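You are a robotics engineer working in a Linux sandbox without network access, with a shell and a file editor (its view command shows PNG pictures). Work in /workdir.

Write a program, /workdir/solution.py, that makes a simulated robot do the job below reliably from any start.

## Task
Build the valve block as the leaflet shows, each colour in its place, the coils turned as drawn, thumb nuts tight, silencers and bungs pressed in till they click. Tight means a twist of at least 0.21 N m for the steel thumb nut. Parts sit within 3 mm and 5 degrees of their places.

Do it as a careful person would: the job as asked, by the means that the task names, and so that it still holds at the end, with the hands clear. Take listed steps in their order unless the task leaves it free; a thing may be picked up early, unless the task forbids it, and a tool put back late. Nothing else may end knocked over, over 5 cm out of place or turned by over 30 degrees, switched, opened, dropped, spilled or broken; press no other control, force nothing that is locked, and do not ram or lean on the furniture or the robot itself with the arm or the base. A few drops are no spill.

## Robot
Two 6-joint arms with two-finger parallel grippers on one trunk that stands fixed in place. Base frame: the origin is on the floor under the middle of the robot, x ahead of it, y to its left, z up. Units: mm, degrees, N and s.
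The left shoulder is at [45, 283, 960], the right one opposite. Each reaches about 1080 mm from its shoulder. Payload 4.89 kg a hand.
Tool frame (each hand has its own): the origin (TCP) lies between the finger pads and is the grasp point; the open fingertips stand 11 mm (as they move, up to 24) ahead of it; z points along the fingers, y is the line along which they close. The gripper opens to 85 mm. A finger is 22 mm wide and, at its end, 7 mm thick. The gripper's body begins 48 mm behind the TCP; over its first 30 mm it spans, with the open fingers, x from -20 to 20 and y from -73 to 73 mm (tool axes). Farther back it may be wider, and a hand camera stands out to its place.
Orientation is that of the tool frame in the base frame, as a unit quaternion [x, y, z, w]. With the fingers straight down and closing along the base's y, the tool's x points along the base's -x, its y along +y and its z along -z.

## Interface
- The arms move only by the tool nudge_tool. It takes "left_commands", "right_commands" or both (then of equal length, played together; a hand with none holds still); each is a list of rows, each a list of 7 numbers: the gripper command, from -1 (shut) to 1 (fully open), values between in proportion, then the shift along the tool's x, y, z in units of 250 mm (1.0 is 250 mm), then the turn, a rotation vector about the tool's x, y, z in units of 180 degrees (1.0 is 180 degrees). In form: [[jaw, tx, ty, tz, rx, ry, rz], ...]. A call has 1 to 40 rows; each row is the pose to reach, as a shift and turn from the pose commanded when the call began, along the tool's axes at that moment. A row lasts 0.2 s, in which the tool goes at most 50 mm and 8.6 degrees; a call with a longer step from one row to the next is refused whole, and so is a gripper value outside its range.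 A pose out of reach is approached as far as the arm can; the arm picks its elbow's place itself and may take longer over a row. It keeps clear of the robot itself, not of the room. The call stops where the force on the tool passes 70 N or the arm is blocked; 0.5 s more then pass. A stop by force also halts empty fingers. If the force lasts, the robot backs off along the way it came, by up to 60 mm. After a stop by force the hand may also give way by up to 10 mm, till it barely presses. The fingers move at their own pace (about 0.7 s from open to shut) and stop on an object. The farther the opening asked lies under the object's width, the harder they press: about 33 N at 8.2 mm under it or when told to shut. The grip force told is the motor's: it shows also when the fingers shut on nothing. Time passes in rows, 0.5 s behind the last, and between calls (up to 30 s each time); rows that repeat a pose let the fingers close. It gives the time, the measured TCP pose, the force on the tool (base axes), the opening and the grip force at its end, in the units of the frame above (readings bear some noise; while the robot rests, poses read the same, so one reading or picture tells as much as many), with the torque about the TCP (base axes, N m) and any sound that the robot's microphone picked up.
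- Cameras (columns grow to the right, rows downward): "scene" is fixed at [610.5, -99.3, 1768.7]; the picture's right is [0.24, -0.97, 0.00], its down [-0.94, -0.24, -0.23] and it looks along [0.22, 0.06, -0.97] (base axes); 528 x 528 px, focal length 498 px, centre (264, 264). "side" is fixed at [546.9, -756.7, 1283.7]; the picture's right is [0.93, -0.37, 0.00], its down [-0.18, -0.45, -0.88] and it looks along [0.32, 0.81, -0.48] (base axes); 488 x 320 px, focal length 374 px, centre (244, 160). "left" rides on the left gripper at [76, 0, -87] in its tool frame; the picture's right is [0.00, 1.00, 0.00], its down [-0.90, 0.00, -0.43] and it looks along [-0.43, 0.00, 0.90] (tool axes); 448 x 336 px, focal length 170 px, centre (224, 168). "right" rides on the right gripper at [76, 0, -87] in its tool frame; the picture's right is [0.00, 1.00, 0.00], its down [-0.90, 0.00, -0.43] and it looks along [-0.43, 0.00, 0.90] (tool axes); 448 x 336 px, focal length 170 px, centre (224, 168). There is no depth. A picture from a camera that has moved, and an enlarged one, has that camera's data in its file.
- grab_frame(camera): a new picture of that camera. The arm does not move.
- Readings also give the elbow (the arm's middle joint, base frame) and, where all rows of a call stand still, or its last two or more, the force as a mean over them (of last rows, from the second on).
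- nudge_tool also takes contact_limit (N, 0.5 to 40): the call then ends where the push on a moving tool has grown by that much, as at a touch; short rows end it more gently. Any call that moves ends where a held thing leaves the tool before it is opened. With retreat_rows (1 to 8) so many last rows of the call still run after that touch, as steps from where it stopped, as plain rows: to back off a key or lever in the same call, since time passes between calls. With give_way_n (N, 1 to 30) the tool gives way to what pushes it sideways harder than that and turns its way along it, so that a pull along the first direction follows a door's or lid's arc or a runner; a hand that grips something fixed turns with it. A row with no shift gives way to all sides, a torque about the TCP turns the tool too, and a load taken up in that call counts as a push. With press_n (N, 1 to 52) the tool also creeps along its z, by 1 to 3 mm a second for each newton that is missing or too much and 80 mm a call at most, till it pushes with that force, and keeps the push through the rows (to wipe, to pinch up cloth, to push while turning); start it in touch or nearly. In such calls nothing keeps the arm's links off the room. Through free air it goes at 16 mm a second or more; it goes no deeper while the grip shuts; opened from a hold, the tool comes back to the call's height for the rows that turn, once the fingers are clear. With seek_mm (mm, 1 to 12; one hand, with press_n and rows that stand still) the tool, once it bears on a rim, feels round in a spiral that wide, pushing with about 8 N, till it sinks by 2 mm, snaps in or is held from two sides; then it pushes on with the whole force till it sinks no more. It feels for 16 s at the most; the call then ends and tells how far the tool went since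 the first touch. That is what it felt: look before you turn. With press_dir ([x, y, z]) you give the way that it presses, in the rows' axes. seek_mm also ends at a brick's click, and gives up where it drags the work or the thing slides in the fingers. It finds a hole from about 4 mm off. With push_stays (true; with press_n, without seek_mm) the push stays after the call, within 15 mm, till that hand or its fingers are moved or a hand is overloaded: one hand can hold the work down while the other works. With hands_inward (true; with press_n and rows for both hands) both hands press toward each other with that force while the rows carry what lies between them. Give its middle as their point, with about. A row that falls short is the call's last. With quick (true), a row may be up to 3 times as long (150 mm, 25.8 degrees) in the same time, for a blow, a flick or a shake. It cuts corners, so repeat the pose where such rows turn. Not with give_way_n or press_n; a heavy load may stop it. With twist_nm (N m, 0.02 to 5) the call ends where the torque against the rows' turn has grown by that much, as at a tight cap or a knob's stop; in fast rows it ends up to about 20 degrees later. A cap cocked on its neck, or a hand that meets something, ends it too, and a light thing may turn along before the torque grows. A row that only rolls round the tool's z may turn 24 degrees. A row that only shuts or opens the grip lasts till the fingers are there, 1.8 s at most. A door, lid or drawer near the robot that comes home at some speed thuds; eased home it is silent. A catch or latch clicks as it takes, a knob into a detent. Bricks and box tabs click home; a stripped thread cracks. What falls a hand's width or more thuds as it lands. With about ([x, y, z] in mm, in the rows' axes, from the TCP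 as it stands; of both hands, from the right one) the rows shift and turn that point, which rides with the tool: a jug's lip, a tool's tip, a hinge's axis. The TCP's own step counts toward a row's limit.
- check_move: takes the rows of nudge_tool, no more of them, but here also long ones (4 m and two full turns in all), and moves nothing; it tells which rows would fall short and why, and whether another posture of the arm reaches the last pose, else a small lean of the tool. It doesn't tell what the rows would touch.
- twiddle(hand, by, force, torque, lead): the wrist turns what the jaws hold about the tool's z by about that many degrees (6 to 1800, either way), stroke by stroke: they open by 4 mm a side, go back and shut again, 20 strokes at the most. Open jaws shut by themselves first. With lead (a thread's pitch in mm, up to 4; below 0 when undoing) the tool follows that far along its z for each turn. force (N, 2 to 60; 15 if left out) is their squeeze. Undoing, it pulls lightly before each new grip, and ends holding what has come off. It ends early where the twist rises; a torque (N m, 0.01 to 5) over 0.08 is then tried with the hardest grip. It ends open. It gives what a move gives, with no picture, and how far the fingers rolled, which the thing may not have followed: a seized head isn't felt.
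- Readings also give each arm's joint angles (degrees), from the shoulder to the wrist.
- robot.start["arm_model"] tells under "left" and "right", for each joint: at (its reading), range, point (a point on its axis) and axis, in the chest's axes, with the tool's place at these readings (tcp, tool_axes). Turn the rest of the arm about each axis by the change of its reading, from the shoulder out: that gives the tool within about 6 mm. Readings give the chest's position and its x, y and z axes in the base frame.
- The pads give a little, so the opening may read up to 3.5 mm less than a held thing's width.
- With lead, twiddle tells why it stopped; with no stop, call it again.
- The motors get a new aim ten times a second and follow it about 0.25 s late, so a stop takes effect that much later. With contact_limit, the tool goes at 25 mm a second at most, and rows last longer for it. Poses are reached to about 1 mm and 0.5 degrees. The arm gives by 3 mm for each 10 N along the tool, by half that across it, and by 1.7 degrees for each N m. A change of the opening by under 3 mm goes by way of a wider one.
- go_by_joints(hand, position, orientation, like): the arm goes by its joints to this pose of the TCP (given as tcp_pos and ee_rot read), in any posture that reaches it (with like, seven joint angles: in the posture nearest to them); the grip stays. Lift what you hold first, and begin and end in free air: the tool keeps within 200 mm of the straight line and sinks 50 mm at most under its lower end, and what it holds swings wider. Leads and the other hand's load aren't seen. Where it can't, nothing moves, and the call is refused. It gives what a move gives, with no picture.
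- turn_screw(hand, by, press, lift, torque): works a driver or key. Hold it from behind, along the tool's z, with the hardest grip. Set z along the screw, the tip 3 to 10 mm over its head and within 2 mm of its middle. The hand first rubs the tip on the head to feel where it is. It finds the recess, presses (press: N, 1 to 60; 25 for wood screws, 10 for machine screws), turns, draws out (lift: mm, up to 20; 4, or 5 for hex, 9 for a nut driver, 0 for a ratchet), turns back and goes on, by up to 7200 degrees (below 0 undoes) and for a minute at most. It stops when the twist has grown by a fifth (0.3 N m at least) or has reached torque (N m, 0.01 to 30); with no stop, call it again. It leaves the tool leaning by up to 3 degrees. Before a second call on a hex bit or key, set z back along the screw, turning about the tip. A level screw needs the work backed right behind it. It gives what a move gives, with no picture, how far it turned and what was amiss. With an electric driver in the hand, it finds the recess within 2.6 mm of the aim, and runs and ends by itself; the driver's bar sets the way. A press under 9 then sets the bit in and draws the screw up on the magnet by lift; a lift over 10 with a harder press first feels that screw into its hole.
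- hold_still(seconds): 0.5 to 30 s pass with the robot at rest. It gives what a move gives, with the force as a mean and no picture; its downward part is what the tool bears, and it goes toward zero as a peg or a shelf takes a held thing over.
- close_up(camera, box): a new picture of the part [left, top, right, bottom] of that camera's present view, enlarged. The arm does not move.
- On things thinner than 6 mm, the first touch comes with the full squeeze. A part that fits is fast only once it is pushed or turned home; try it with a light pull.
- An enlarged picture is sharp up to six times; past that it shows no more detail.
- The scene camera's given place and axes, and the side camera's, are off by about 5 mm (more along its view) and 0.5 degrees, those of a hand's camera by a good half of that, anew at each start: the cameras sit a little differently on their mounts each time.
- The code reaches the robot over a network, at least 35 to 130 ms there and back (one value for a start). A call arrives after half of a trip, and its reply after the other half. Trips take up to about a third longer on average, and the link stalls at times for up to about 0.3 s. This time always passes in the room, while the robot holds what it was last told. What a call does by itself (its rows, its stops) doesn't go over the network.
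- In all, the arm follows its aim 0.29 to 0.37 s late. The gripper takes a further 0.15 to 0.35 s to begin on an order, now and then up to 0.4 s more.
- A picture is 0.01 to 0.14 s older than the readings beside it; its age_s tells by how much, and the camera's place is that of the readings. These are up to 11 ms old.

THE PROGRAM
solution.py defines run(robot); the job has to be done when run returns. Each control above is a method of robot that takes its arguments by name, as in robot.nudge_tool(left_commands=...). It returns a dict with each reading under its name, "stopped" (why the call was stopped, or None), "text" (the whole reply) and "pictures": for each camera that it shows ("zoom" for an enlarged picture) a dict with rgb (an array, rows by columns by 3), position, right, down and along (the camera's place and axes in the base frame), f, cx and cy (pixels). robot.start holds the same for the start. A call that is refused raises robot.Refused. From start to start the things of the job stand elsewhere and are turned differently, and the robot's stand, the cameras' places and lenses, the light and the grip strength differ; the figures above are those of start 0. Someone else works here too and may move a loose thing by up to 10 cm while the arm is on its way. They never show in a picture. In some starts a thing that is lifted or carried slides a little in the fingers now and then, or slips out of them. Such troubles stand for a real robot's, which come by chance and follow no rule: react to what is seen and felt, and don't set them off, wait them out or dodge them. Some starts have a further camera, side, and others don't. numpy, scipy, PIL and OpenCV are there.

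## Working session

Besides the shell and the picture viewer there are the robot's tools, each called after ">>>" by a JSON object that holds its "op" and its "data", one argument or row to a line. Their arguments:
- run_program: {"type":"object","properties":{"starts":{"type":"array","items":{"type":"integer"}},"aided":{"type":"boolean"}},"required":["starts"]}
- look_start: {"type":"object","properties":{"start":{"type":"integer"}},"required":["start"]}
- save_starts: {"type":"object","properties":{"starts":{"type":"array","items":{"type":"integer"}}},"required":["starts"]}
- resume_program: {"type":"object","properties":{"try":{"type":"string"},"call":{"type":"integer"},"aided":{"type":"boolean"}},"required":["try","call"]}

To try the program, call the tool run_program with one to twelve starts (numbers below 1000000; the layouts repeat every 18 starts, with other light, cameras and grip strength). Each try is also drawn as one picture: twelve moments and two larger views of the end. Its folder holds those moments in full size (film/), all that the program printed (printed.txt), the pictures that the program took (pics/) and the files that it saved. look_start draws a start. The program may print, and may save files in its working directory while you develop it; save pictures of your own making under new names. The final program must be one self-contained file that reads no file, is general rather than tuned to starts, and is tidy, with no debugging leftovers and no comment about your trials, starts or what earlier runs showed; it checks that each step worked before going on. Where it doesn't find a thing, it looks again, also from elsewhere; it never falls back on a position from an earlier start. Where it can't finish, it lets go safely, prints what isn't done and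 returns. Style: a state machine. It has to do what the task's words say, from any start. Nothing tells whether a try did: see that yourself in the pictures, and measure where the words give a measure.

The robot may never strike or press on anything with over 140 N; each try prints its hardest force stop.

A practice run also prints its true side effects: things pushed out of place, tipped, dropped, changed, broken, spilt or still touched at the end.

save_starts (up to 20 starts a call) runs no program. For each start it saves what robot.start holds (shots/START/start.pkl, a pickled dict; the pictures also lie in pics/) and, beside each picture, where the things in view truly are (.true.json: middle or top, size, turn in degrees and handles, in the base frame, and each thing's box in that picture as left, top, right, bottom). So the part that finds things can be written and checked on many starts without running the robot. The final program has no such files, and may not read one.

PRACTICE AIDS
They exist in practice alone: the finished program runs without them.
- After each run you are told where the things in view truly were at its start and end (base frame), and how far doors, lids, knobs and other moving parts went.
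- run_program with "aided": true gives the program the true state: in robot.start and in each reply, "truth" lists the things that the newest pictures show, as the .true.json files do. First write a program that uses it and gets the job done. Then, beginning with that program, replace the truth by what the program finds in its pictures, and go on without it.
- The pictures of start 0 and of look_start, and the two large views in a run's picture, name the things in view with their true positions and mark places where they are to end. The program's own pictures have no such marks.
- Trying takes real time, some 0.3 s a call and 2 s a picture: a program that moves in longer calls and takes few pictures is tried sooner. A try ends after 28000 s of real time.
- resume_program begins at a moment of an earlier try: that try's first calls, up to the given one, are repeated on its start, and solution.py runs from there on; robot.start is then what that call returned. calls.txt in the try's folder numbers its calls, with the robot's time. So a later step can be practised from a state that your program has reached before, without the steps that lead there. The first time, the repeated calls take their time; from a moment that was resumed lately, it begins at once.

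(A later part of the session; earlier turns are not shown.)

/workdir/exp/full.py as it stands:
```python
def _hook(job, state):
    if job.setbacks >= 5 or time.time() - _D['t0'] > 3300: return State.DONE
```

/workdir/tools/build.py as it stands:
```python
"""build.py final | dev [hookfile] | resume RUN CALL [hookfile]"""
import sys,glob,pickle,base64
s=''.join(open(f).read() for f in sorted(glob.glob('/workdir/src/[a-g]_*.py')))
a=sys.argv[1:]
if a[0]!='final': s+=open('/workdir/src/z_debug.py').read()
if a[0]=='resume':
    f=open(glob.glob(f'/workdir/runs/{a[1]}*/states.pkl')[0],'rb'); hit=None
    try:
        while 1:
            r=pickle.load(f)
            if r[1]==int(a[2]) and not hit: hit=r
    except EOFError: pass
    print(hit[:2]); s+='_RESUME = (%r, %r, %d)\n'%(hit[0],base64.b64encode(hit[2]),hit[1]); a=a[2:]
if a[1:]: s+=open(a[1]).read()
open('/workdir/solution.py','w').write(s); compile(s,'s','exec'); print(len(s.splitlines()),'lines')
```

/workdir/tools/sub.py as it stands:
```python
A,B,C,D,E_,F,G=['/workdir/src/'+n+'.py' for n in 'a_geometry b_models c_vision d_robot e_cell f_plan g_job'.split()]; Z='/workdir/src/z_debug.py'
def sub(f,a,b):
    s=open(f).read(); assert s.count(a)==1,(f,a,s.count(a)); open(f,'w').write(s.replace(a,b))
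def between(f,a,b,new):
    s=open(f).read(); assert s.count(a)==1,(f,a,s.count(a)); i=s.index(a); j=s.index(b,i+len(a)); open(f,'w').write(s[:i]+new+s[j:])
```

```bash
cd /workdir && sed -n 1,330p src/c_vision.py
```

```text
# ----------------------------------------------------------------------------
# Pictures
# ----------------------------------------------------------------------------

BENCH_TINT = np.array([-0.195, -0.105])

# Hue range (degrees, in the plane of log red/green and log blue/green) and least saturation.
HUES = {'red': (-34, 15, 0.33), 'orange': (-58, -22, 0.45), 'bronze': (-85, -55, 0.42), 'brass': (-100, -50, 0.3),
        'yellow': (-104, -76, 0.55), 'green': (-172, -120, 0.48), 'blue': (100, 165, 0.36)}
KIN_COLOURS = {'red': ('red', 'orange'), 'bronze': ('bronze', 'brass', 'yellow'), 'dark': ('dark', 'steel', None)}


def ramp(values, low, high):
    return np.clip((values - low) / (high - low), 0, 1).astype(np.float32)


def chroma_of(rgb):
    logs = np.log(rgb + 4)
    return np.dstack([logs[..., 0] - logs[..., 1], logs[..., 2] - logs[..., 1]])


def colour_cast(rgb):
    """The camera's tint, taken from the pale green of the bench."""
    smooth = cv2.GaussianBlur(rgb.astype(np.float32), (0, 0), 2)
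    chroma = chroma_of(smooth)[(smooth[..., 1] > 50) & (smooth.max(axis=2) < 235)]
    green = chroma[np.abs(chroma.sum(axis=1) - BENCH_TINT.sum()) < 0.13]
    if len(green) < 500:
        return np.zeros(2)
    middle = np.median(green, axis=0)
    for _ in range(4):
        middle = np.median(chroma[np.linalg.norm(chroma - middle, axis=1) < 0.08], axis=0)
    return middle - BENCH_TINT


def stated_pose(data):
    left, _, right = np.linalg.svd(np.array([data['right'], data['down'], data['along']], float).T)
    pose = shift(*data['position'])
    pose[:3, :3] = left @ right
    return pose


class Picture:
    """An image with its camera's pose. `screens` lists (shape, pose) of what rides in front of the lens."""

    def __init__(self, data, correction, tint, screens=()):
        self.rgb = np.asarray(data['rgb'], np.float32)
        self.stated = stated_pose(data)
        self.pose = self.stated @ correction
        self.focal = float(data['f'])
        self.middle = np.array([data['cx'], data['cy']], float) - 0.5
        self.size = np.array(self.rgb.shape[1::-1])
        self.tint = tint
        self.screens = list(screens)

    @property
    def eye(self):
        return self.pose[:3, 3]

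    @cached_property
    def tones(self):
        return cv2.GaussianBlur(16 * np.sqrt(self.rgb + 6), (0, 0), 0.9)

    @cached_property
    def grain(self):
        return max(1.6, float(np.median(np.linalg.norm(self.tones[::3, 2:] - self.tones[::3, :-2], axis=2))))

    @cached_property
    def colours(self):
        """For each colour name, how much each pixel has that colour (0 to 1)."""
        smooth = cv2.GaussianBlur(self.rgb, (0, 0), 1.0)
        chroma = chroma_of(smooth) - self.tint
        light = smooth.mean(axis=2)
        saturation = np.linalg.norm(chroma, axis=2)
        hue = np.degrees(np.arctan2(chroma[..., 1], chroma[..., 0]))
        lit = ramp(smooth.max(axis=2), 22, 36)
        glare = ramp(smooth.max(axis=2), 240, 252)
        maps = {name: lit * ramp(saturation, least * 0.85, least * 1.15) * ramp(hue, low - 4, low + 4) * ramp(hue, high + 4, high - 4)
                for name, (low, high, least) in HUES.items()}
        greenness = np.minimum(chroma.sum(axis=2) / BENCH_TINT.sum(), chroma[..., 0] / BENCH_TINT[0])
        greenish = lit * (1 - glare) * ramp(greenness, 0.45, 0.7) * ramp(np.linalg.norm(chroma - BENCH_TINT, axis=2), 0.22, 0.15)
        light /= np.median(light[greenish > 0.5]) if greenish.mean() > 0.02 else 130.0
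        maps['bench'] = greenish * ramp(light, 0.38, 0.55)
        maps['grey'] = maps['steel'] = (1 - maps['bench']) * (1 - lit * (1 - greenish) * ramp(saturation, 0.27, 0.4))
        maps['mirror'] = np.maximum(maps['steel'], greenish * ramp(light, 1.0, 0.75))
        maps['dark'] = maps['grey'] * ramp(light, 1.1, 0.7)
        maps['pale'] = maps['grey'] * ramp(light, 0.45, 0.85)
        return maps

    def pixels(self, local):
        return local[..., :2] / np.maximum(local[..., 2:], 1.0) * self.focal + self.middle

    def project(self, points):
        return self.pixels(apply(inverse(self.pose), points))

    def rays(self, pixels):
        flat = (np.asarray(pixels, float) - self.middle) / self.focal
        return np.concatenate([flat, np.ones(flat.shape[:-1] + (1,))], axis=-1) @ self.pose[:3, :3].T

    def on_level(self, pixel, height):
        ray = self.rays(pixel)
        return self.eye + ray * (height - self.eye[2]) / min(ray[2], -1e-3)

    def holds(self, pixels, border=0):
        return np.all((pixels >= border) & (pixels <= self.size - 1 - border), axis=-1)

    def scale(self, point):
        """Pixels for each mm at this point."""
        return self.focal / max(20.0, (point - self.eye) @ self.pose[:3, 2])

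    def colour_at(self, name, pixels):
        pixels = np.clip(pixels, -9, 9999).astype(np.float32)
        return cv2.remap(self.colours[name], pixels[..., 0], pixels[..., 1], cv2.INTER_LINEAR)

    def trace(self, shape, pose, rays):
        return cast(shape, apply(inverse(pose), self.eye), rays @ pose[:3, :3])

    def cover(self, others, rays):
        """Along each ray, where it first meets a screen or one of the other (shape, pose)."""
        return cover([*self.screens, *others], self.eye, rays)

    def shows(self, solid, pose, others):
        """Whether the solid lies in the picture, with most of it in open view."""
        points = apply(pose, 0.8 * solid.corners + 0.2 * solid.centre)
        return bool(self.holds(self.project(points), 4).all() and np.mean(self.cover(others, points - self.eye) > 1) > 0.55)


def level_grid(centre, reach, step):
    """A square of level points round the centre; rows run along y, columns along x."""
    line = np.arange(-int(reach / step), int(reach / step) + 1) * step
    xs, ys = np.meshgrid(line, line)
    return np.dstack([xs, ys, np.zeros(xs.shape)]) + centre


# ----------------------------------------------------------------------------
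# Fitting a shape's edges to a picture
# ----------------------------------------------------------------------------


class EdgeMatch:
    """Pairs points on a shape's visible edges with the picture's edges within `window` mm."""

    def __init__(self, picture, shape, pose, window, others=()):
        self.picture = picture
        eye = apply(inverse(pose), picture.eye)
        scale = picture.scale(apply(pose, shape[0].centre))
        outlines = [solid.outline(eye, max(1.5, 4 / scale)) for solid in shape]
        points, tangents, weights = (np.concatenate(column) for column in zip(*outlines))
        world = apply(pose, points)
        pixels = picture.project(world)
        shown = (picture.holds(pixels, 3) & (cast(shape, eye, points - eye)[0] > 0.997)
                 & (picture.cover(others, world - picture.eye) > 0.995))
        points, tangents, weights, pixels = points[shown], tangents[shown], weights[shown], pixels[shown]
        self.expected = float(weights.sum())
        self.reach = int(max(2, round(window * scale)))
        self.tolerance = max(1.0, 0.5 * min(window, 1.2) * scale)
        self.points, self.weights, self.found, self.targets = points, weights, 0 * weights, pixels
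        self.normals = unit(picture.project(apply(pose, points + 0.1 * tangents)) - pixels)[:, ::-1] * (-1, 1)
        if len(points):
            self._search()

    def _search(self):
        steps = np.arange(-self.reach - 2, self.reach + 3)
        lines = (self.targets[:, None] + self.normals[:, None] * steps[:, None]).astype(np.float32)
        profile = cv2.remap(self.picture.tones, lines[..., 0], lines[..., 1], cv2.INTER_LINEAR,
                            borderMode=cv2.BORDER_REPLICATE)
        contrast = np.linalg.norm(profile[:, 2:] - profile[:, :-2], axis=2)
        before, here, after = contrast[:, :-2], contrast[:, 1:-1], contrast[:, 2:]
        peaks = (here > before) & (here >= after) & (here > 2.8 * self.picture.grain)
        merit = np.where(peaks, np.sqrt(here) * np.exp(-(steps[2:-2] / self.reach) ** 2), 0)
        best = np.arange(len(merit)), merit.argmax(axis=1)
        bend = np.minimum(before[best] - 2 * here[best] + after[best], -1e-6)
        offset = steps[2:-2][best[1]] + np.clip(0.5 * (before[best] - after[best]) / bend, -1, 1)
        self.targets = self.targets + self.normals * offset[:, None]
        self.found = self.weights * peaks[best]
        self.weights = self.found * np.minimum(1, here[best] / 25)

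    def errors(self, in_camera):
        return np.sum((self.picture.pixels(apply(in_camera, self.points)) - self.targets) * self.normals, axis=1)

    def share(self, pose):
        """The part of the shape's visible edges that the picture confirms."""
        if self.expected < 8:
            return 0.0
        close = np.abs(self.errors(inverse(self.picture.pose) @ pose)) < self.tolerance
        return float(self.found[close].sum() / self.expected)


def solve(matches, in_camera, values, spread, rounds=3):
    """Robust least squares on edge matches; `in_camera(match, values)` is the shape's pose in that camera."""
    def errors(trial):
        return np.concatenate([match.errors(in_camera(match, trial)) for match in matches])

    weights = np.concatenate([match.weights for match in matches])
    slack = np.concatenate([np.full(len(match.weights), max(0.7, match.reach / 4)) for match in matches])
    spread = np.asarray(spread, float)
    free = np.flatnonzero(spread)
    values = np.array(values, float)
    for _ in range(rounds):
        error = errors(values)
        slopes = np.array([(errors(values + 0.01 * np.eye(len(values))[i]) - error) / 0.01 for i in free])
        weighted = slopes * weights / (slack ** 2 + error ** 2) / 4
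        prior = spread[free] ** -2
        values[free] -= np.linalg.solve(weighted @ slopes.T + np.diag(prior), weighted @ error + prior * values[free])
    return values


def refine(picture, shape, pose, spread, windows, others=(), pivot=None):
    """Fits the pose; `spread` is the doubt in shift and turn of the `pivot` (if None, the base's axes at its centre).

    Gives the pose and the share of the edges that match.
    """
    if pivot is None:
        pivot = shift(*apply(pose, shape[0].centre))
    ahead, behind = inverse(picture.pose) @ pivot, inverse(pivot) @ pose
    values = np.zeros(6)
    for window in windows:
        match = EdgeMatch(picture, shape, pose, window, others)
        if match.expected < 8:
            return pose, 0.0
        values = solve([match], lambda _, trial: ahead @ twist(trial) @ behind, values, spread)
        pose = pivot @ twist(values) @ behind
    return pose, match.share(pose)


ON_LEVEL = (5, 5, 0, 0, 0, 10)


def level_spread(kind, pose):
    return ON_LEVEL if kind.symmetry or abs(pose[2, 2]) < 0.9 else ON_LEVEL[:5] + (0,)


# ----------------------------------------------------------------------------
# Finding things
# ----------------------------------------------------------------------------


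def find_slabs(picture, colour, size, centre, reach, yaws=range(0, 180, 3), others=(), count=1):
    """Poses of the level rectangles of this colour that stand out best from the bench round them."""
    step = 2.5
    grid = level_grid(centre, reach, step)
    pixels = picture.project(grid)
    open_view = picture.holds(pixels) & np.isinf(picture.cover(others, grid.reshape(-1, 3) - picture.eye)).reshape(grid.shape[:2])
    inside = (2 * picture.colour_at(colour, pixels) - (colour == 'grey')) * open_view
    outside = (2 * picture.colour_at('bench', pixels) - 1) * open_view if colour == 'grey' else -inside
    half = np.array(size) / 2
    patch = level_grid(np.zeros(3), np.hypot(*half) + 18, step)
    best, best_yaw = np.full(inside.shape, -np.inf), np.zeros(inside.shape)
    for yaw in yaws:
        beyond = (np.abs(apply(turn(z=-yaw), patch)[..., :2]) - half).max(axis=2)
        slab, ring = beyond <= 0, (beyond > 0) & (beyond < 14)
        score = sum(cv2.filter2D(image, -1, (mask / mask.sum()).astype(np.float32), borderType=cv2.BORDER_CONSTANT)
                    for image, mask in ((inside, slab), (outside, ring)))
        best_yaw[score > best] = yaw
        best = np.maximum(best, score)
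    peaks = sorted(zip(*np.nonzero((best == ndimage.maximum_filter(best, 21)) & (best > 0.4))), key=lambda at: -best[at])
    return [shift(*grid[at]) @ turn(z=best_yaw[at]) for at in peaks[:count]]


def best_fit(picture, shape, guesses, spread, windows, others=()):
    fits = [refine(picture, shape, guess, spread, windows, others) for guess in guesses]
    return max(fits, key=lambda fit: fit[1], default=(None, 0.0))


def block_guesses(picture, centre, reach, yaws=range(0, 180, 3), count=1):
    plate = BLOCK[0]
    slabs = find_slabs(picture, 'grey', np.ptp(plate.corners, axis=0)[:2], centre + (0, 0, PLATE_TOP), reach, yaws, count=count)
    return [[slab @ turn(z=way) @ shift(0, -plate.centre[1], -PLATE_TOP) for way in (0, 180)] for slab in slabs]


def find_leaflet(picture, block):
    """The leaflet stands behind the block: a board with bench before and beside its foot."""
    along, up = np.linspace(-200, 200, 17), np.linspace(0.03, 0.4, 6)
    slope = LEAFLET[0].corners[2] * (0, 1, 1)
    board = [(x, 0, 0) + slope * rise for x in along for rise in (0.02, 0.5, 0.95)]
    board += [(x, 0, 0) + slope * rise for x in (-204, 204) for rise in up]
    bench = [(x, -8, 0) for x in along] + [(x, 0, 0) + slope * rise for x in (-220, 220) for rise in up]
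    spots = apply(block, level_grid(np.array([0, 300, 0]), 300, 6).reshape(-1, 1, 3))
    guesses = []
    for yaw in yaw_of(block) + np.arange(-30, 31, 2):
        on_board, on_bench = (picture.project(spots + apply(turn(z=yaw), points)) for points in (board, bench))
        score = picture.colour_at('bench', on_bench).mean(axis=1) - 2 * picture.colour_at('bench', on_board).mean(axis=1)
        score += picture.colour_at('pale', on_board).mean(axis=1)
        guesses.append((score.max(), shift(*spots[score.argmax(), 0]) @ turn(z=yaw)))
    score, pose = max(guesses, key=lambda guess: guess[0])
    return refine(picture, LEAFLET, pose, (5, 5, 0, 0, 0, 2), (8, 6, 4))[0] if score > 0.8 else None


def look_alikes(things, colour):
    """Those solids of the things that could be taken for this colour."""
    kin = KIN_COLOURS.get(colour, (colour,))
    return [([solid for solid in shape if colour == 'grey' or shape is LEAFLET or solid.colour in kin], pose) for shape, pose in things]


class Patch:
    """A coarse grid of pixels round a point, on which shapes are compared with the picture's colours.

    The part is told from its background by the colour `key`.
    """

    def __init__(self, picture, kind, point, others, key):
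        self.picture, self.kind = picture, kind
        radius = kind.radius
        cell = max(0.9, radius / 45, min(radius / 22, 1.6))
        self.step = cell * picture.scale(point)
        self.slide = int(12 / cell)
        line = np.arange(-int(1.2 * radius / cell) - self.slide - 3, int(1.2 * radius / cell) + self.slide + 4)
        self.grid = np.dstack(np.meshgrid(line, line)) * self.step + picture.project(point)
        self.rays = picture.rays(self.grid).reshape(-1, 3)
        hidden, alike = (picture.cover(things, self.rays).reshape(self.grid.shape[:2]) for things in (others, look_alikes(others, key)))
        self.shown = picture.holds(self.grid) & (hidden > picture.focal / picture.scale(point))
        plain = self.shown & np.isinf(alike)
        self.evidence = {solid.colour: (2 * picture.colour_at(solid.colour, self.grid) - 1) * (plain if key == 'grey' else self.shown)
                         for solid in kind.shape if solid.colour}
        self.evidence['mirror'] = (0.3 + 0.7 * picture.colour_at('mirror', self.grid)) * plain
        self.bare = picture.holds(self.grid) & ((picture.colour_at('bench', self.grid) > 0.3) | np.isfinite(hidden))
        self.spill = picture.colour_at(key, self.grid) * plain

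    def mirrors_bench(self, depth):
        """Where a bright surface at these depths shows the bench's colour instead of its own."""
        rays = self.rays.reshape(*depth.shape, 3)
        normals = unit(np.cross(*np.gradient(rays * depth[..., None], axis=(0, 1))))
        return unit(rays - 2 * normals * np.sum(rays * normals, axis=2, keepdims=True))[..., 2] < 0

    def isolation(self, pose):
        """The share of a band round the part that shows bare bench or known things."""
        body = (self.picture.trace(self.kind.shape, pose, self.rays)[1] >= 0).reshape(self.bare.shape).astype(np.uint8)
        return float(self.bare[cv2.dilate(body, np.ones((13, 13))) > cv2.dilate(body, np.ones((7, 7)))].mean())

    def compare(self, pose, slide=0):
        """Slides the pose by up to so many cells to where the colours agree best.
```

```bash
cd /workdir && sed -n 331,640p src/c_vision.py; tail -n 30 /tmp/o1.txt /tmp/n1.txt | cut -c1-200
```

```text
        Gives the agreement (1: perfect) for the whole part and for as much as is in view, and that pose.
        """
        depth, index = (values.reshape(self.grid.shape[:2]) for values in self.picture.trace(self.kind.shape, pose, self.rays))
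        body = (index >= 0).astype(np.uint8)
        inner = np.s_[slide:len(index) - slide, slide:len(index) - slide]

        def overlap(image, mask):
            return cv2.matchTemplate(image, mask[inner].astype(np.float32), cv2.TM_CCORR)

        score = -overlap(self.spill, cv2.dilate(body, np.ones((7, 7))) - cv2.dilate(body, np.ones((3, 3))))
        index[cv2.erode(body, np.ones((3, 3))) == 0] = -1
        if self.kind is NUT:
            index[self.mirrors_bench(np.where(body, depth, 0)) & (index >= 0)] = len(NUT.shape)
        whole = seen = 1.0
        for number, colour in enumerate([solid.colour for solid in self.kind.shape] + ['mirror']):
            mask = index == number
            if colour and mask.any():
                score += overlap(self.evidence[colour], mask)
                whole, seen = whole + mask.sum(), seen + (mask & self.shown).sum()
        row, column = np.unravel_index(score.argmax(), score.shape)
        centre = apply(pose, self.kind.centre)
        pixel = self.picture.project(centre) + (np.array([column, row]) - slide) * self.step
        moved = shift(*(self.picture.on_level(pixel, centre[2]) - centre)) @ pose if slide else pose
        return float(score.max() / whole), float(score.max() / max(seen, 0.6 * whole)), moved


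@dataclass(eq=False)
class Sighting:
    kind: Kind
    pose: np.ndarray
    colours: float
    edges: float

    @property
    def score(self):
        return self.colours + self.edges

    @property
    def sure(self):
        return self.colours > 0.45 and self.edges > 0.5 and self.score > (1.35 if self.kind.colour == 'grey' else 1.15)

    @property
    def centre(self):
        return apply(self.pose, self.kind.centre)


def lying(kind, attitude, yaw, point, level):
    """The pose of a part that rests on this level with its centre over the point."""
    pose = turn(z=yaw) @ attitude
    centre = apply(pose, kind.centre)
    return shift(point[0] - centre[0], point[1] - centre[1], level - apply(pose, kind.corners)[:, 2].min()) @ pose


def identify(picture, kind, guesses, others, possible=lambda pose: True):
    """Tries these rough poses of one part and gives the best sighting."""
    def sight(guess, windows):
        pose, edges = refine(picture, kind.shape, guess, level_spread(kind, guess), windows, others)
        return Sighting(kind, pose, patch.compare(pose)[1], edges)

    patch = Patch(picture, kind, apply(guesses[0], kind.centre), others, kind.colour)
    rough = [patch.compare(guess, patch.slide) for guess in guesses]
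    rough = sorted((found for found in rough if possible(found[2])), key=lambda found: -found[0])
    sightings = [Sighting(kind, guesses[0], 0.0, 0.0)]
    for whole, in_view, pose in rough[:4]:
        if in_view > 0.25 and whole > rough[0][0] - 0.2:
            sightings.append(sight(pose, (4, 3, 2, 1.2, 1)))
    best = max(sightings, key=lambda sighting: sighting.score)
    if 0.25 < best.edges < 0.85:
        sightings += [sight(shift(x, y) @ best.pose, (1.2, 1, 1)) for x in (-1, 1) for y in (-1, 1)]
    return max(sightings, key=lambda sighting: sighting.score)


def bore_evidence(picture, pose, others):
    """Above zero if a coil's bore is seen where this pose has it, below if it is not."""
    match = EdgeMatch(picture, COIL_BORE, pose, 1.2, others)
    facing = unit(picture.eye - pose[:3, 3]) @ pose[:3, 2]
    return facing ** 2 * (2 * match.found.sum() - match.expected) / max(match.expected, 10)


def identify_lying(picture, kinds, point, level, others, known=None):
    """Which of these parts lies at the point, and how; `known` is the pose in which it was seen before."""
    def possible(pose):
        return obstacles.clearance(apply(pose, [solid.centre for solid in kind.shape[:2]]), 1) > 0

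    obstacles, merits = Obstacles(others), {}
    trials = [] if known is None else [(kinds[0], [known], 0.1)]
    trials += [(kind, turned_copies(kind, lying(kind, attitude, 0, point, level)), 0.06 * (attitude is UPRIGHT and known is None))
               for kind in kinds for attitude in kind.attitudes]
    for kind, guesses, favour in sorted(trials, key=lambda trial: -trial[2]):
        sighting = identify(picture, kind, guesses, others, possible)
        merits[sighting] = sighting.score + favour
        if merits[sighting] > 1.9:
            break
    best = max(merits, key=merits.get)
    if best.kind is COIL and abs(best.pose[2, 1]) < 0.5:
        # Rolled onto its side or its top, a coil has the same outline.
        former = UPRIGHT if known is None else known
        rolls = [best.pose @ np.linalg.matrix_power(COIL_ROLLED, count) for count in range(4)]
        best.pose = max(rolls, key=lambda pose: bore_evidence(picture, pose, others) + 0.2 * pose[:3, 2] @ former[:3, 2])
    return best


def identify_fallen_bar(picture, point, yaw, level, others):
    """The bar, seen round this point. It is long enough to show its height, and whether it lies flat."""
    def sight(height, roll, tilt_doubt):
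        guess = shift(*picture.on_level(picture.project(point), level + height)) @ turn(z=yaw) @ turn(x=roll) @ shift(*-BAR.centre)
        pose, edges = refine(picture, BAR.shape, patch.compare(guess, patch.slide)[2], (6, 6, 8, tilt_doubt, tilt_doubt, 5),
                             (8, 6, 4, 3, 2, 1.2, 1), others)
        return Sighting(BAR, pose, patch.compare(pose)[1], edges - 0.08 * bool(tilt_doubt))

    patch = Patch(picture, BAR, point, others, BAR.colour)
    sightings = [sight(height, 0, 0) for height in (4, 10, 18)]
    sightings += [sight(height, roll, 15) for height in (8, 20) for roll in range(-90, 91, 30)]
    return max(sightings, key=lambda sighting: sighting.score)


def identify_perched(pictures, kind, guesses, level, others):
    """From two views, the pose of a part that lies at any angle on or against other things.

    The guesses that match best are jolted again and again, by ever fewer mm at the part's far ends.
    """
    def moved(pose, six):
        return pose @ shift(*kind.centre) @ twist(six) @ shift(*-kind.centre)

    def jolted(pose, size):
        return moved(pose, size * random.normal(size=6) * levers)

    def rated(guess, size):
        """Slides the guess onto the colours of the first view, and along its line of sight till it bears on something."""
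        *agreement, pose = patches[0].compare(guess, patches[0].slide)
        along = unit(apply(pose, kind.centre) - pictures[0].eye)
        for _ in range(5):
            pose = shift(*along * (obstacles.clearance(apply(pose, bulk), 20) + 0.5)) @ pose
        return sum(agreement) + sum(patches[1].compare(pose, min(int(size) + 1, patches[1].slide))[:2]), pose

    def sight(pose):
        for window in (4, 3, 2, 1.5, 1.2):
            matches = [EdgeMatch(picture, kind.shape, pose, window, others) for picture in pictures]
            pose = moved(pose, solve(matches, lambda match, six: inverse(match.picture.pose) @ moved(pose, six), np.zeros(6), 3 * levers))
        return Sighting(kind, pose, min(patch.compare(pose, 1)[1] for patch in patches), min(match.share(pose) for match in matches))

    random, obstacles = np.random.default_rng(0), Obstacles(others, level)
    bulk = np.vstack([np.linspace(solid.corners[:, None], solid.corners[::len(solid.corners) // 8], 7).reshape(-1, 3)
                      for solid in kind.shape[:3]])
    half = np.ptp(kind.corners, axis=0) / 2
    levers = np.r_[0.5, 0.5, 0.5, np.degrees((half @ half - half ** 2) ** -0.5)]
    patches = [Patch(picture, kind, apply(guesses[0], kind.centre), others, kind.key) for picture in pictures]
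    for size in (10, 7, 4, 2.5, 1.5):
        leaders = []
        for _, pose in sorted((rated(guess, size) for guess in guesses), key=lambda rating: -rating[0]):
            if len(leaders) < 8 and all(turned_apart(kind, pose, other) > 2 * size + 3 for other in leaders):
                leaders.append(pose)
        guesses = leaders + [jolted(pose, size) for _ in range(20) for pose in leaders]
    return max(map(sight, guesses[:16]), key=lambda sighting: sighting.score)


def label_evidence(picture, pose):
    """Above zero if a coil's label, "24 V", reads the right way up in this pose; below if upside down."""
    scale = 6
    strokes = [[(-7.8, 1.6), (-7.2, 2.5), (-5.6, 2.5), (-4.9, 1.3), (-7.7, -2.6), (-4.6, -2.6)],
               [(-0.6, -2.8), (-0.6, 2.7), (-3.3, -1.2), (0.4, -1.2)], [(3.5, 2.8), (5.6, -2.7), (7.7, 2.8)]]
    text = np.ones((8 * scale + 1, 18 * scale + 1), np.float32)
    cv2.polylines(text, [np.int32((np.array(line) * (1, -1) + (9, 4)) * scale) for line in strokes], False, 0, 4)
    text = cv2.GaussianBlur(text, (0, 0), 1.5)
    xs, zs = np.meshgrid(np.arange(-10.5, 10.5, 1 / scale), np.arange(18.7, 7.3, -1 / scale))
    pixels = picture.project(apply(pose, np.dstack([xs, np.full(xs.shape, -15), zs]))).astype(np.float32)
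    face = cv2.remap(picture.tones.mean(axis=2), pixels[..., 0], pixels[..., 1], cv2.INTER_LINEAR)
    right, wrong = (cv2.matchTemplate(face, np.rot90(text, turns).copy(), cv2.TM_CCOEFF_NORMED).max() for turns in (0, 2))
    return float(right - wrong) if max(right, wrong) > 0.6 else 0.0


def seeds(picture, colour, grid, allowed, others, size):
    """Points of the level grid at which a patch of this colour, `size` cells wide, is seen."""
    pixels = picture.project(grid)
    amount = picture.colour_at(colour, pixels) * allowed
    marked = amount > 0.2
    amount[marked] *= np.isinf(picture.cover(others, grid[marked] - picture.eye))
    amount = cv2.GaussianBlur(amount, (0, 0), size / 3)
    labels, count = ndimage.label((amount >= ndimage.maximum_filter(amount, int(size))) & (amount > 0.35))
    return [grid[labels == label].mean(axis=0) for label in range(1, count + 1)]


def rings(picture, grid, allowed, radius, count=12):
    """Points of the level grid round which the picture best shows an edge, `radius` cells away."""
    pixels = picture.project(grid).astype(np.float32)
    tones = cv2.remap(picture.tones.mean(axis=2), pixels[..., 0], pixels[..., 1], cv2.INTER_LINEAR)
    slopes = ndimage.gaussian_filter(tones, 1, order=(0, 1)) + 1j * ndimage.gaussian_filter(tones, 1, order=(1, 0))
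    slopes = slopes ** 2 / (np.abs(slopes) ** 2 + picture.grain ** 2)
    steps = np.arange(-int(radius) - 4, int(radius) + 5)
    spokes = steps + 1j * steps[:, None]
    ring = np.exp(2j * np.angle(spokes) - (np.abs(spokes) - radius) ** 2 / 4)
    votes = allowed * sum(cv2.filter2D(half(slopes), -1, half(ring)) for half in (np.real, np.imag))
    peaks = (votes >= ndimage.maximum_filter(votes, int(radius))) & (votes > 0)
    return grid[peaks][np.argsort(-votes[peaks])[:count]]


def turned_copies(kind, pose):
    """The pose, and the part turned on the spot to all the headings in which it looks different."""
    if kind is BAR or not kind.symmetry and abs(pose[2, 2]) > 0.9:
        return [pose]
    centre = apply(pose, kind.centre)
    return [shift(*centre) @ turn(z=yaw) @ shift(*-centre) @ pose for yaw in range(0, 360, 15)]


def turned_apart(kind, a, b):
    """The angle between two poses of a part; for a round part, between its axes."""
    return angle_between(a, b) if kind.symmetry else tilt_of(inverse(a) @ b)


def misfit(kind, pose, wanted):
    """How far the part is off sideways, at its worst corner."""
    return float(np.linalg.norm((apply(pose, kind.corners) - apply(wanted, kind.corners))[:, :2], axis=1).max())


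def locate_gripped(picture, kind, expected, others):
    """The pose of a part that the fingers have just closed on; None if its place is in view and it is not there."""
    if EdgeMatch(picture, kind.shape, expected, 1, others).expected < 15:
        return expected
    centre = apply(expected, kind.centre)
    guesses = [shift(*centre) @ turn(z=yaw) @ shift(*-centre) @ expected for yaw in (0, -15, 15, -30, 30)]
    first = [expected, expected @ NUT_TURNED_OVER] if kind is NUT else [expected]
    for tried, needed in ((first, 0.6), (guesses[:len(turned_copies(kind, expected))], 0.45)):
        pose, share = best_fit(picture, kind.shape, tried, level_spread(kind, expected), (3, 2, 1.2, 0.9), others)
        if share > needed:
            return pose
    return None


# Ways in which a part may have moved between the pads: not at all, sunk, also swung, also crept sideways.
# For each, the doubt along and about the pads' x (level), y (closing) and z (up), and how unlikely it is.
SLIDES = (((1, 1, 0, 0, 0, 1), 0.0), ((0, 1, 5, 0, 0, 1), 0.06), ((0, 1, 5, 0, 8, 1), 0.15), ((3, 1, 5, 0, 8, 1), 0.28))


def locate_in_hand(picture, kind, expected, pads):
    """The pose of a held part, which may have slid and turned between the pads; None if it is not seen."""
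    swing = min(10.0, 300 / kind.radius)
    best_merit, best_pose = 0.4, None
    for spread, handicap in SLIDES:
        if best_merit > 0.9 - handicap:
            break
        xs = (0, -5, 5) if spread[0] > 1 else (0,)
        zs = (0, -4, -8, -13, 5) if spread[2] else (0,)
        angles = swing * np.arange(-4, 5) if spread[4] else (0,)
        for x, z, angle in itertools.product(xs, zs, angles):
            guess = pads @ twist((x, 0, z, 0, angle, 0)) @ inverse(pads) @ expected
            pose, share = refine(picture, kind.shape, guess, spread[:5] + (bool(kind.symmetry),),
                                 (3, 2, 1.2, 0.8)[not handicap:], pivot=pads)
            sideways, _, risen = (inverse(pads) @ pose @ inverse(expected) @ pads)[:3, 3]
            merit = share - (handicap or 0.2 * (max(abs(sideways), 0.3) - 0.9)) - 0.08 * (risen > 0.7)
            if merit > best_merit:
                best_merit, best_pose = merit, pose
    return best_pose


def locate_block(camera, centre, reach):
    for guesses in block_guesses(camera.overview(), centre, reach, count=3):
        picture = camera.close_up(apply(guesses[0], BLOCK[0].centre), 340)
        pose, share = best_fit(picture, BLOCK, guesses, (8, 8, 0, 0, 0, 3), (8, 6, 4, 3))
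        pose, share = refine(picture, BLOCK, pose, (8, 8, 8, 0, 0, 3), (4, 3, 2, 1.5))
        if share > 0.55:
            return shift(*picture.on_level(picture.project(pose[:3, 3]), centre[2])) @ turn(z=yaw_of(pose))
    return None


def locate_rack(camera, overview, block, others):
    size = np.ptp(corners_of(RACK), axis=0)[:2] * 0.95
    for slab in find_slabs(overview, 'grey', size, block[:3, 3] + (0, 0, RACK_TOP), 600, others=others, count=3):
        guesses = [slab @ shift(x, 0, -RACK_TOP) for x in (0, -8, 8)]
        pose, share = best_fit(camera.close_up(slab[:3, 3], 300), RACK, guesses, ON_LEVEL, (6, 4, 3, 2), others)
        if share > 0.5:
            return pose
    return None


def fit_hand_camera(pictures, block):
    """From views of the block: the correction to the camera's stated pose, and the block's pose."""
    def in_camera(match, trial):
        return inverse(match.picture.stated @ twist(trial[:6])) @ block @ twist(trial[6:])

    matches = []
    for picture in pictures:
        guesses = [block @ shift(x, y) for x in (0, -12, 12) for y in (0, -12, 12)]
        pose, share = best_fit(picture, BLOCK, guesses, (10, 10, 4, 0.4, 0.4, 2), (10, 7, 4, 2, 1.5))
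        if share > 0.45:
            matches.append(EdgeMatch(picture, BLOCK, pose, 1.5))
    if len(matches) < 3:
        raise Setback('the hand camera does not make out the block')
    values, spread = np.zeros(12), (4, 4, 4, 0.4, 0.4, 0.4, 30, 30, 0.5, 0, 0, 3)
    for window in (2, 1.5, 1.2):
        values = solve(matches, in_camera, values, spread, rounds=8)
        poses = [match.picture.pose @ in_camera(match, values) for match in matches]
        matches = [EdgeMatch(match.picture, BLOCK, pose, window) for match, pose in zip(matches, poses)]
    if np.median([match.share(pose) for match, pose in zip(matches, poses)]) < 0.45:
        raise Setback('the views of the block disagree')
    return twist(values[:6]), block @ twist(values[6:])


==> /tmp/o1.txt <==
   red valve ok [-204.  178.] att 2 yaw 42 gap 1 ['r w50 o0 38/52 c9', 'l w50 o0 0/0 c2']
022_start136 red valve 123222232313 time mean 5.2 max 9.7
   coil ok [-255.  176.] att 2 yaw 279 gap 14 ['r w42 o0 0/0 c5', 'l w42 o-8 37/52 c19', 'r w42 o0 0/0 c2']
022_start136 coil 232232232231 time mean 5.2 max 8.4
   thumb nut ok [-127.  176.] att 1 yaw 257 gap 24 ['r w28 o0 40/52 c12', 'r w28 o0 0/0 c2']
022_start136 thumb nut 321122313132 time mean 5.0 max 19.9
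Traceback (most recent call last):
  File "/workdir/tools/t5.py", line 11, in <module>
    j=_restore(blobs[st],None); kind,seat=j.due; cell=j.cell
               ~~~~~^^^^
KeyError: 11

==> /tmp/n1.txt <==
   red valve ok [-204.  178.] att 2 yaw 42 gap 1 ['r w50 o0 38/52 c9', 'l w50 o0 0/0 c2']
022_start136 red valve 123222232313 time mean 5.4 max 10.0
   coil ok [-255.  176.] att 2 yaw 279 gap 14 ['r w42 o0 0/0 c5', 'l w42 o-8 37/52 c19', 'r w42 o0 0/0 c2']
022_start136 coil 232232232231 time mean 5.0 max 8.6
```

```bash
cd /workdir && pkill -f t5.py; cat > /tmp/e.py <<'EOF'
exec(open('/workdir/tools/sub.py').read())
s=open(A).read()
open(A,'w').write('''"""Builds the valve block: valves, coils, clamp bar, thumb nuts, silencers and bungs.

Things are found by fitting their shapes to the cameras' pictures. Each part is looked at
before it is gripped, in the fingers, and in its seat; one that has been moved or has fallen
is sought again, and stood up if need be. The class Job, at the end, is the state machine.
"""

'''+s)
EOF
python /tmp/e.py; python tools/build.py dev exp/full.py
```

```text
2503 lines
```

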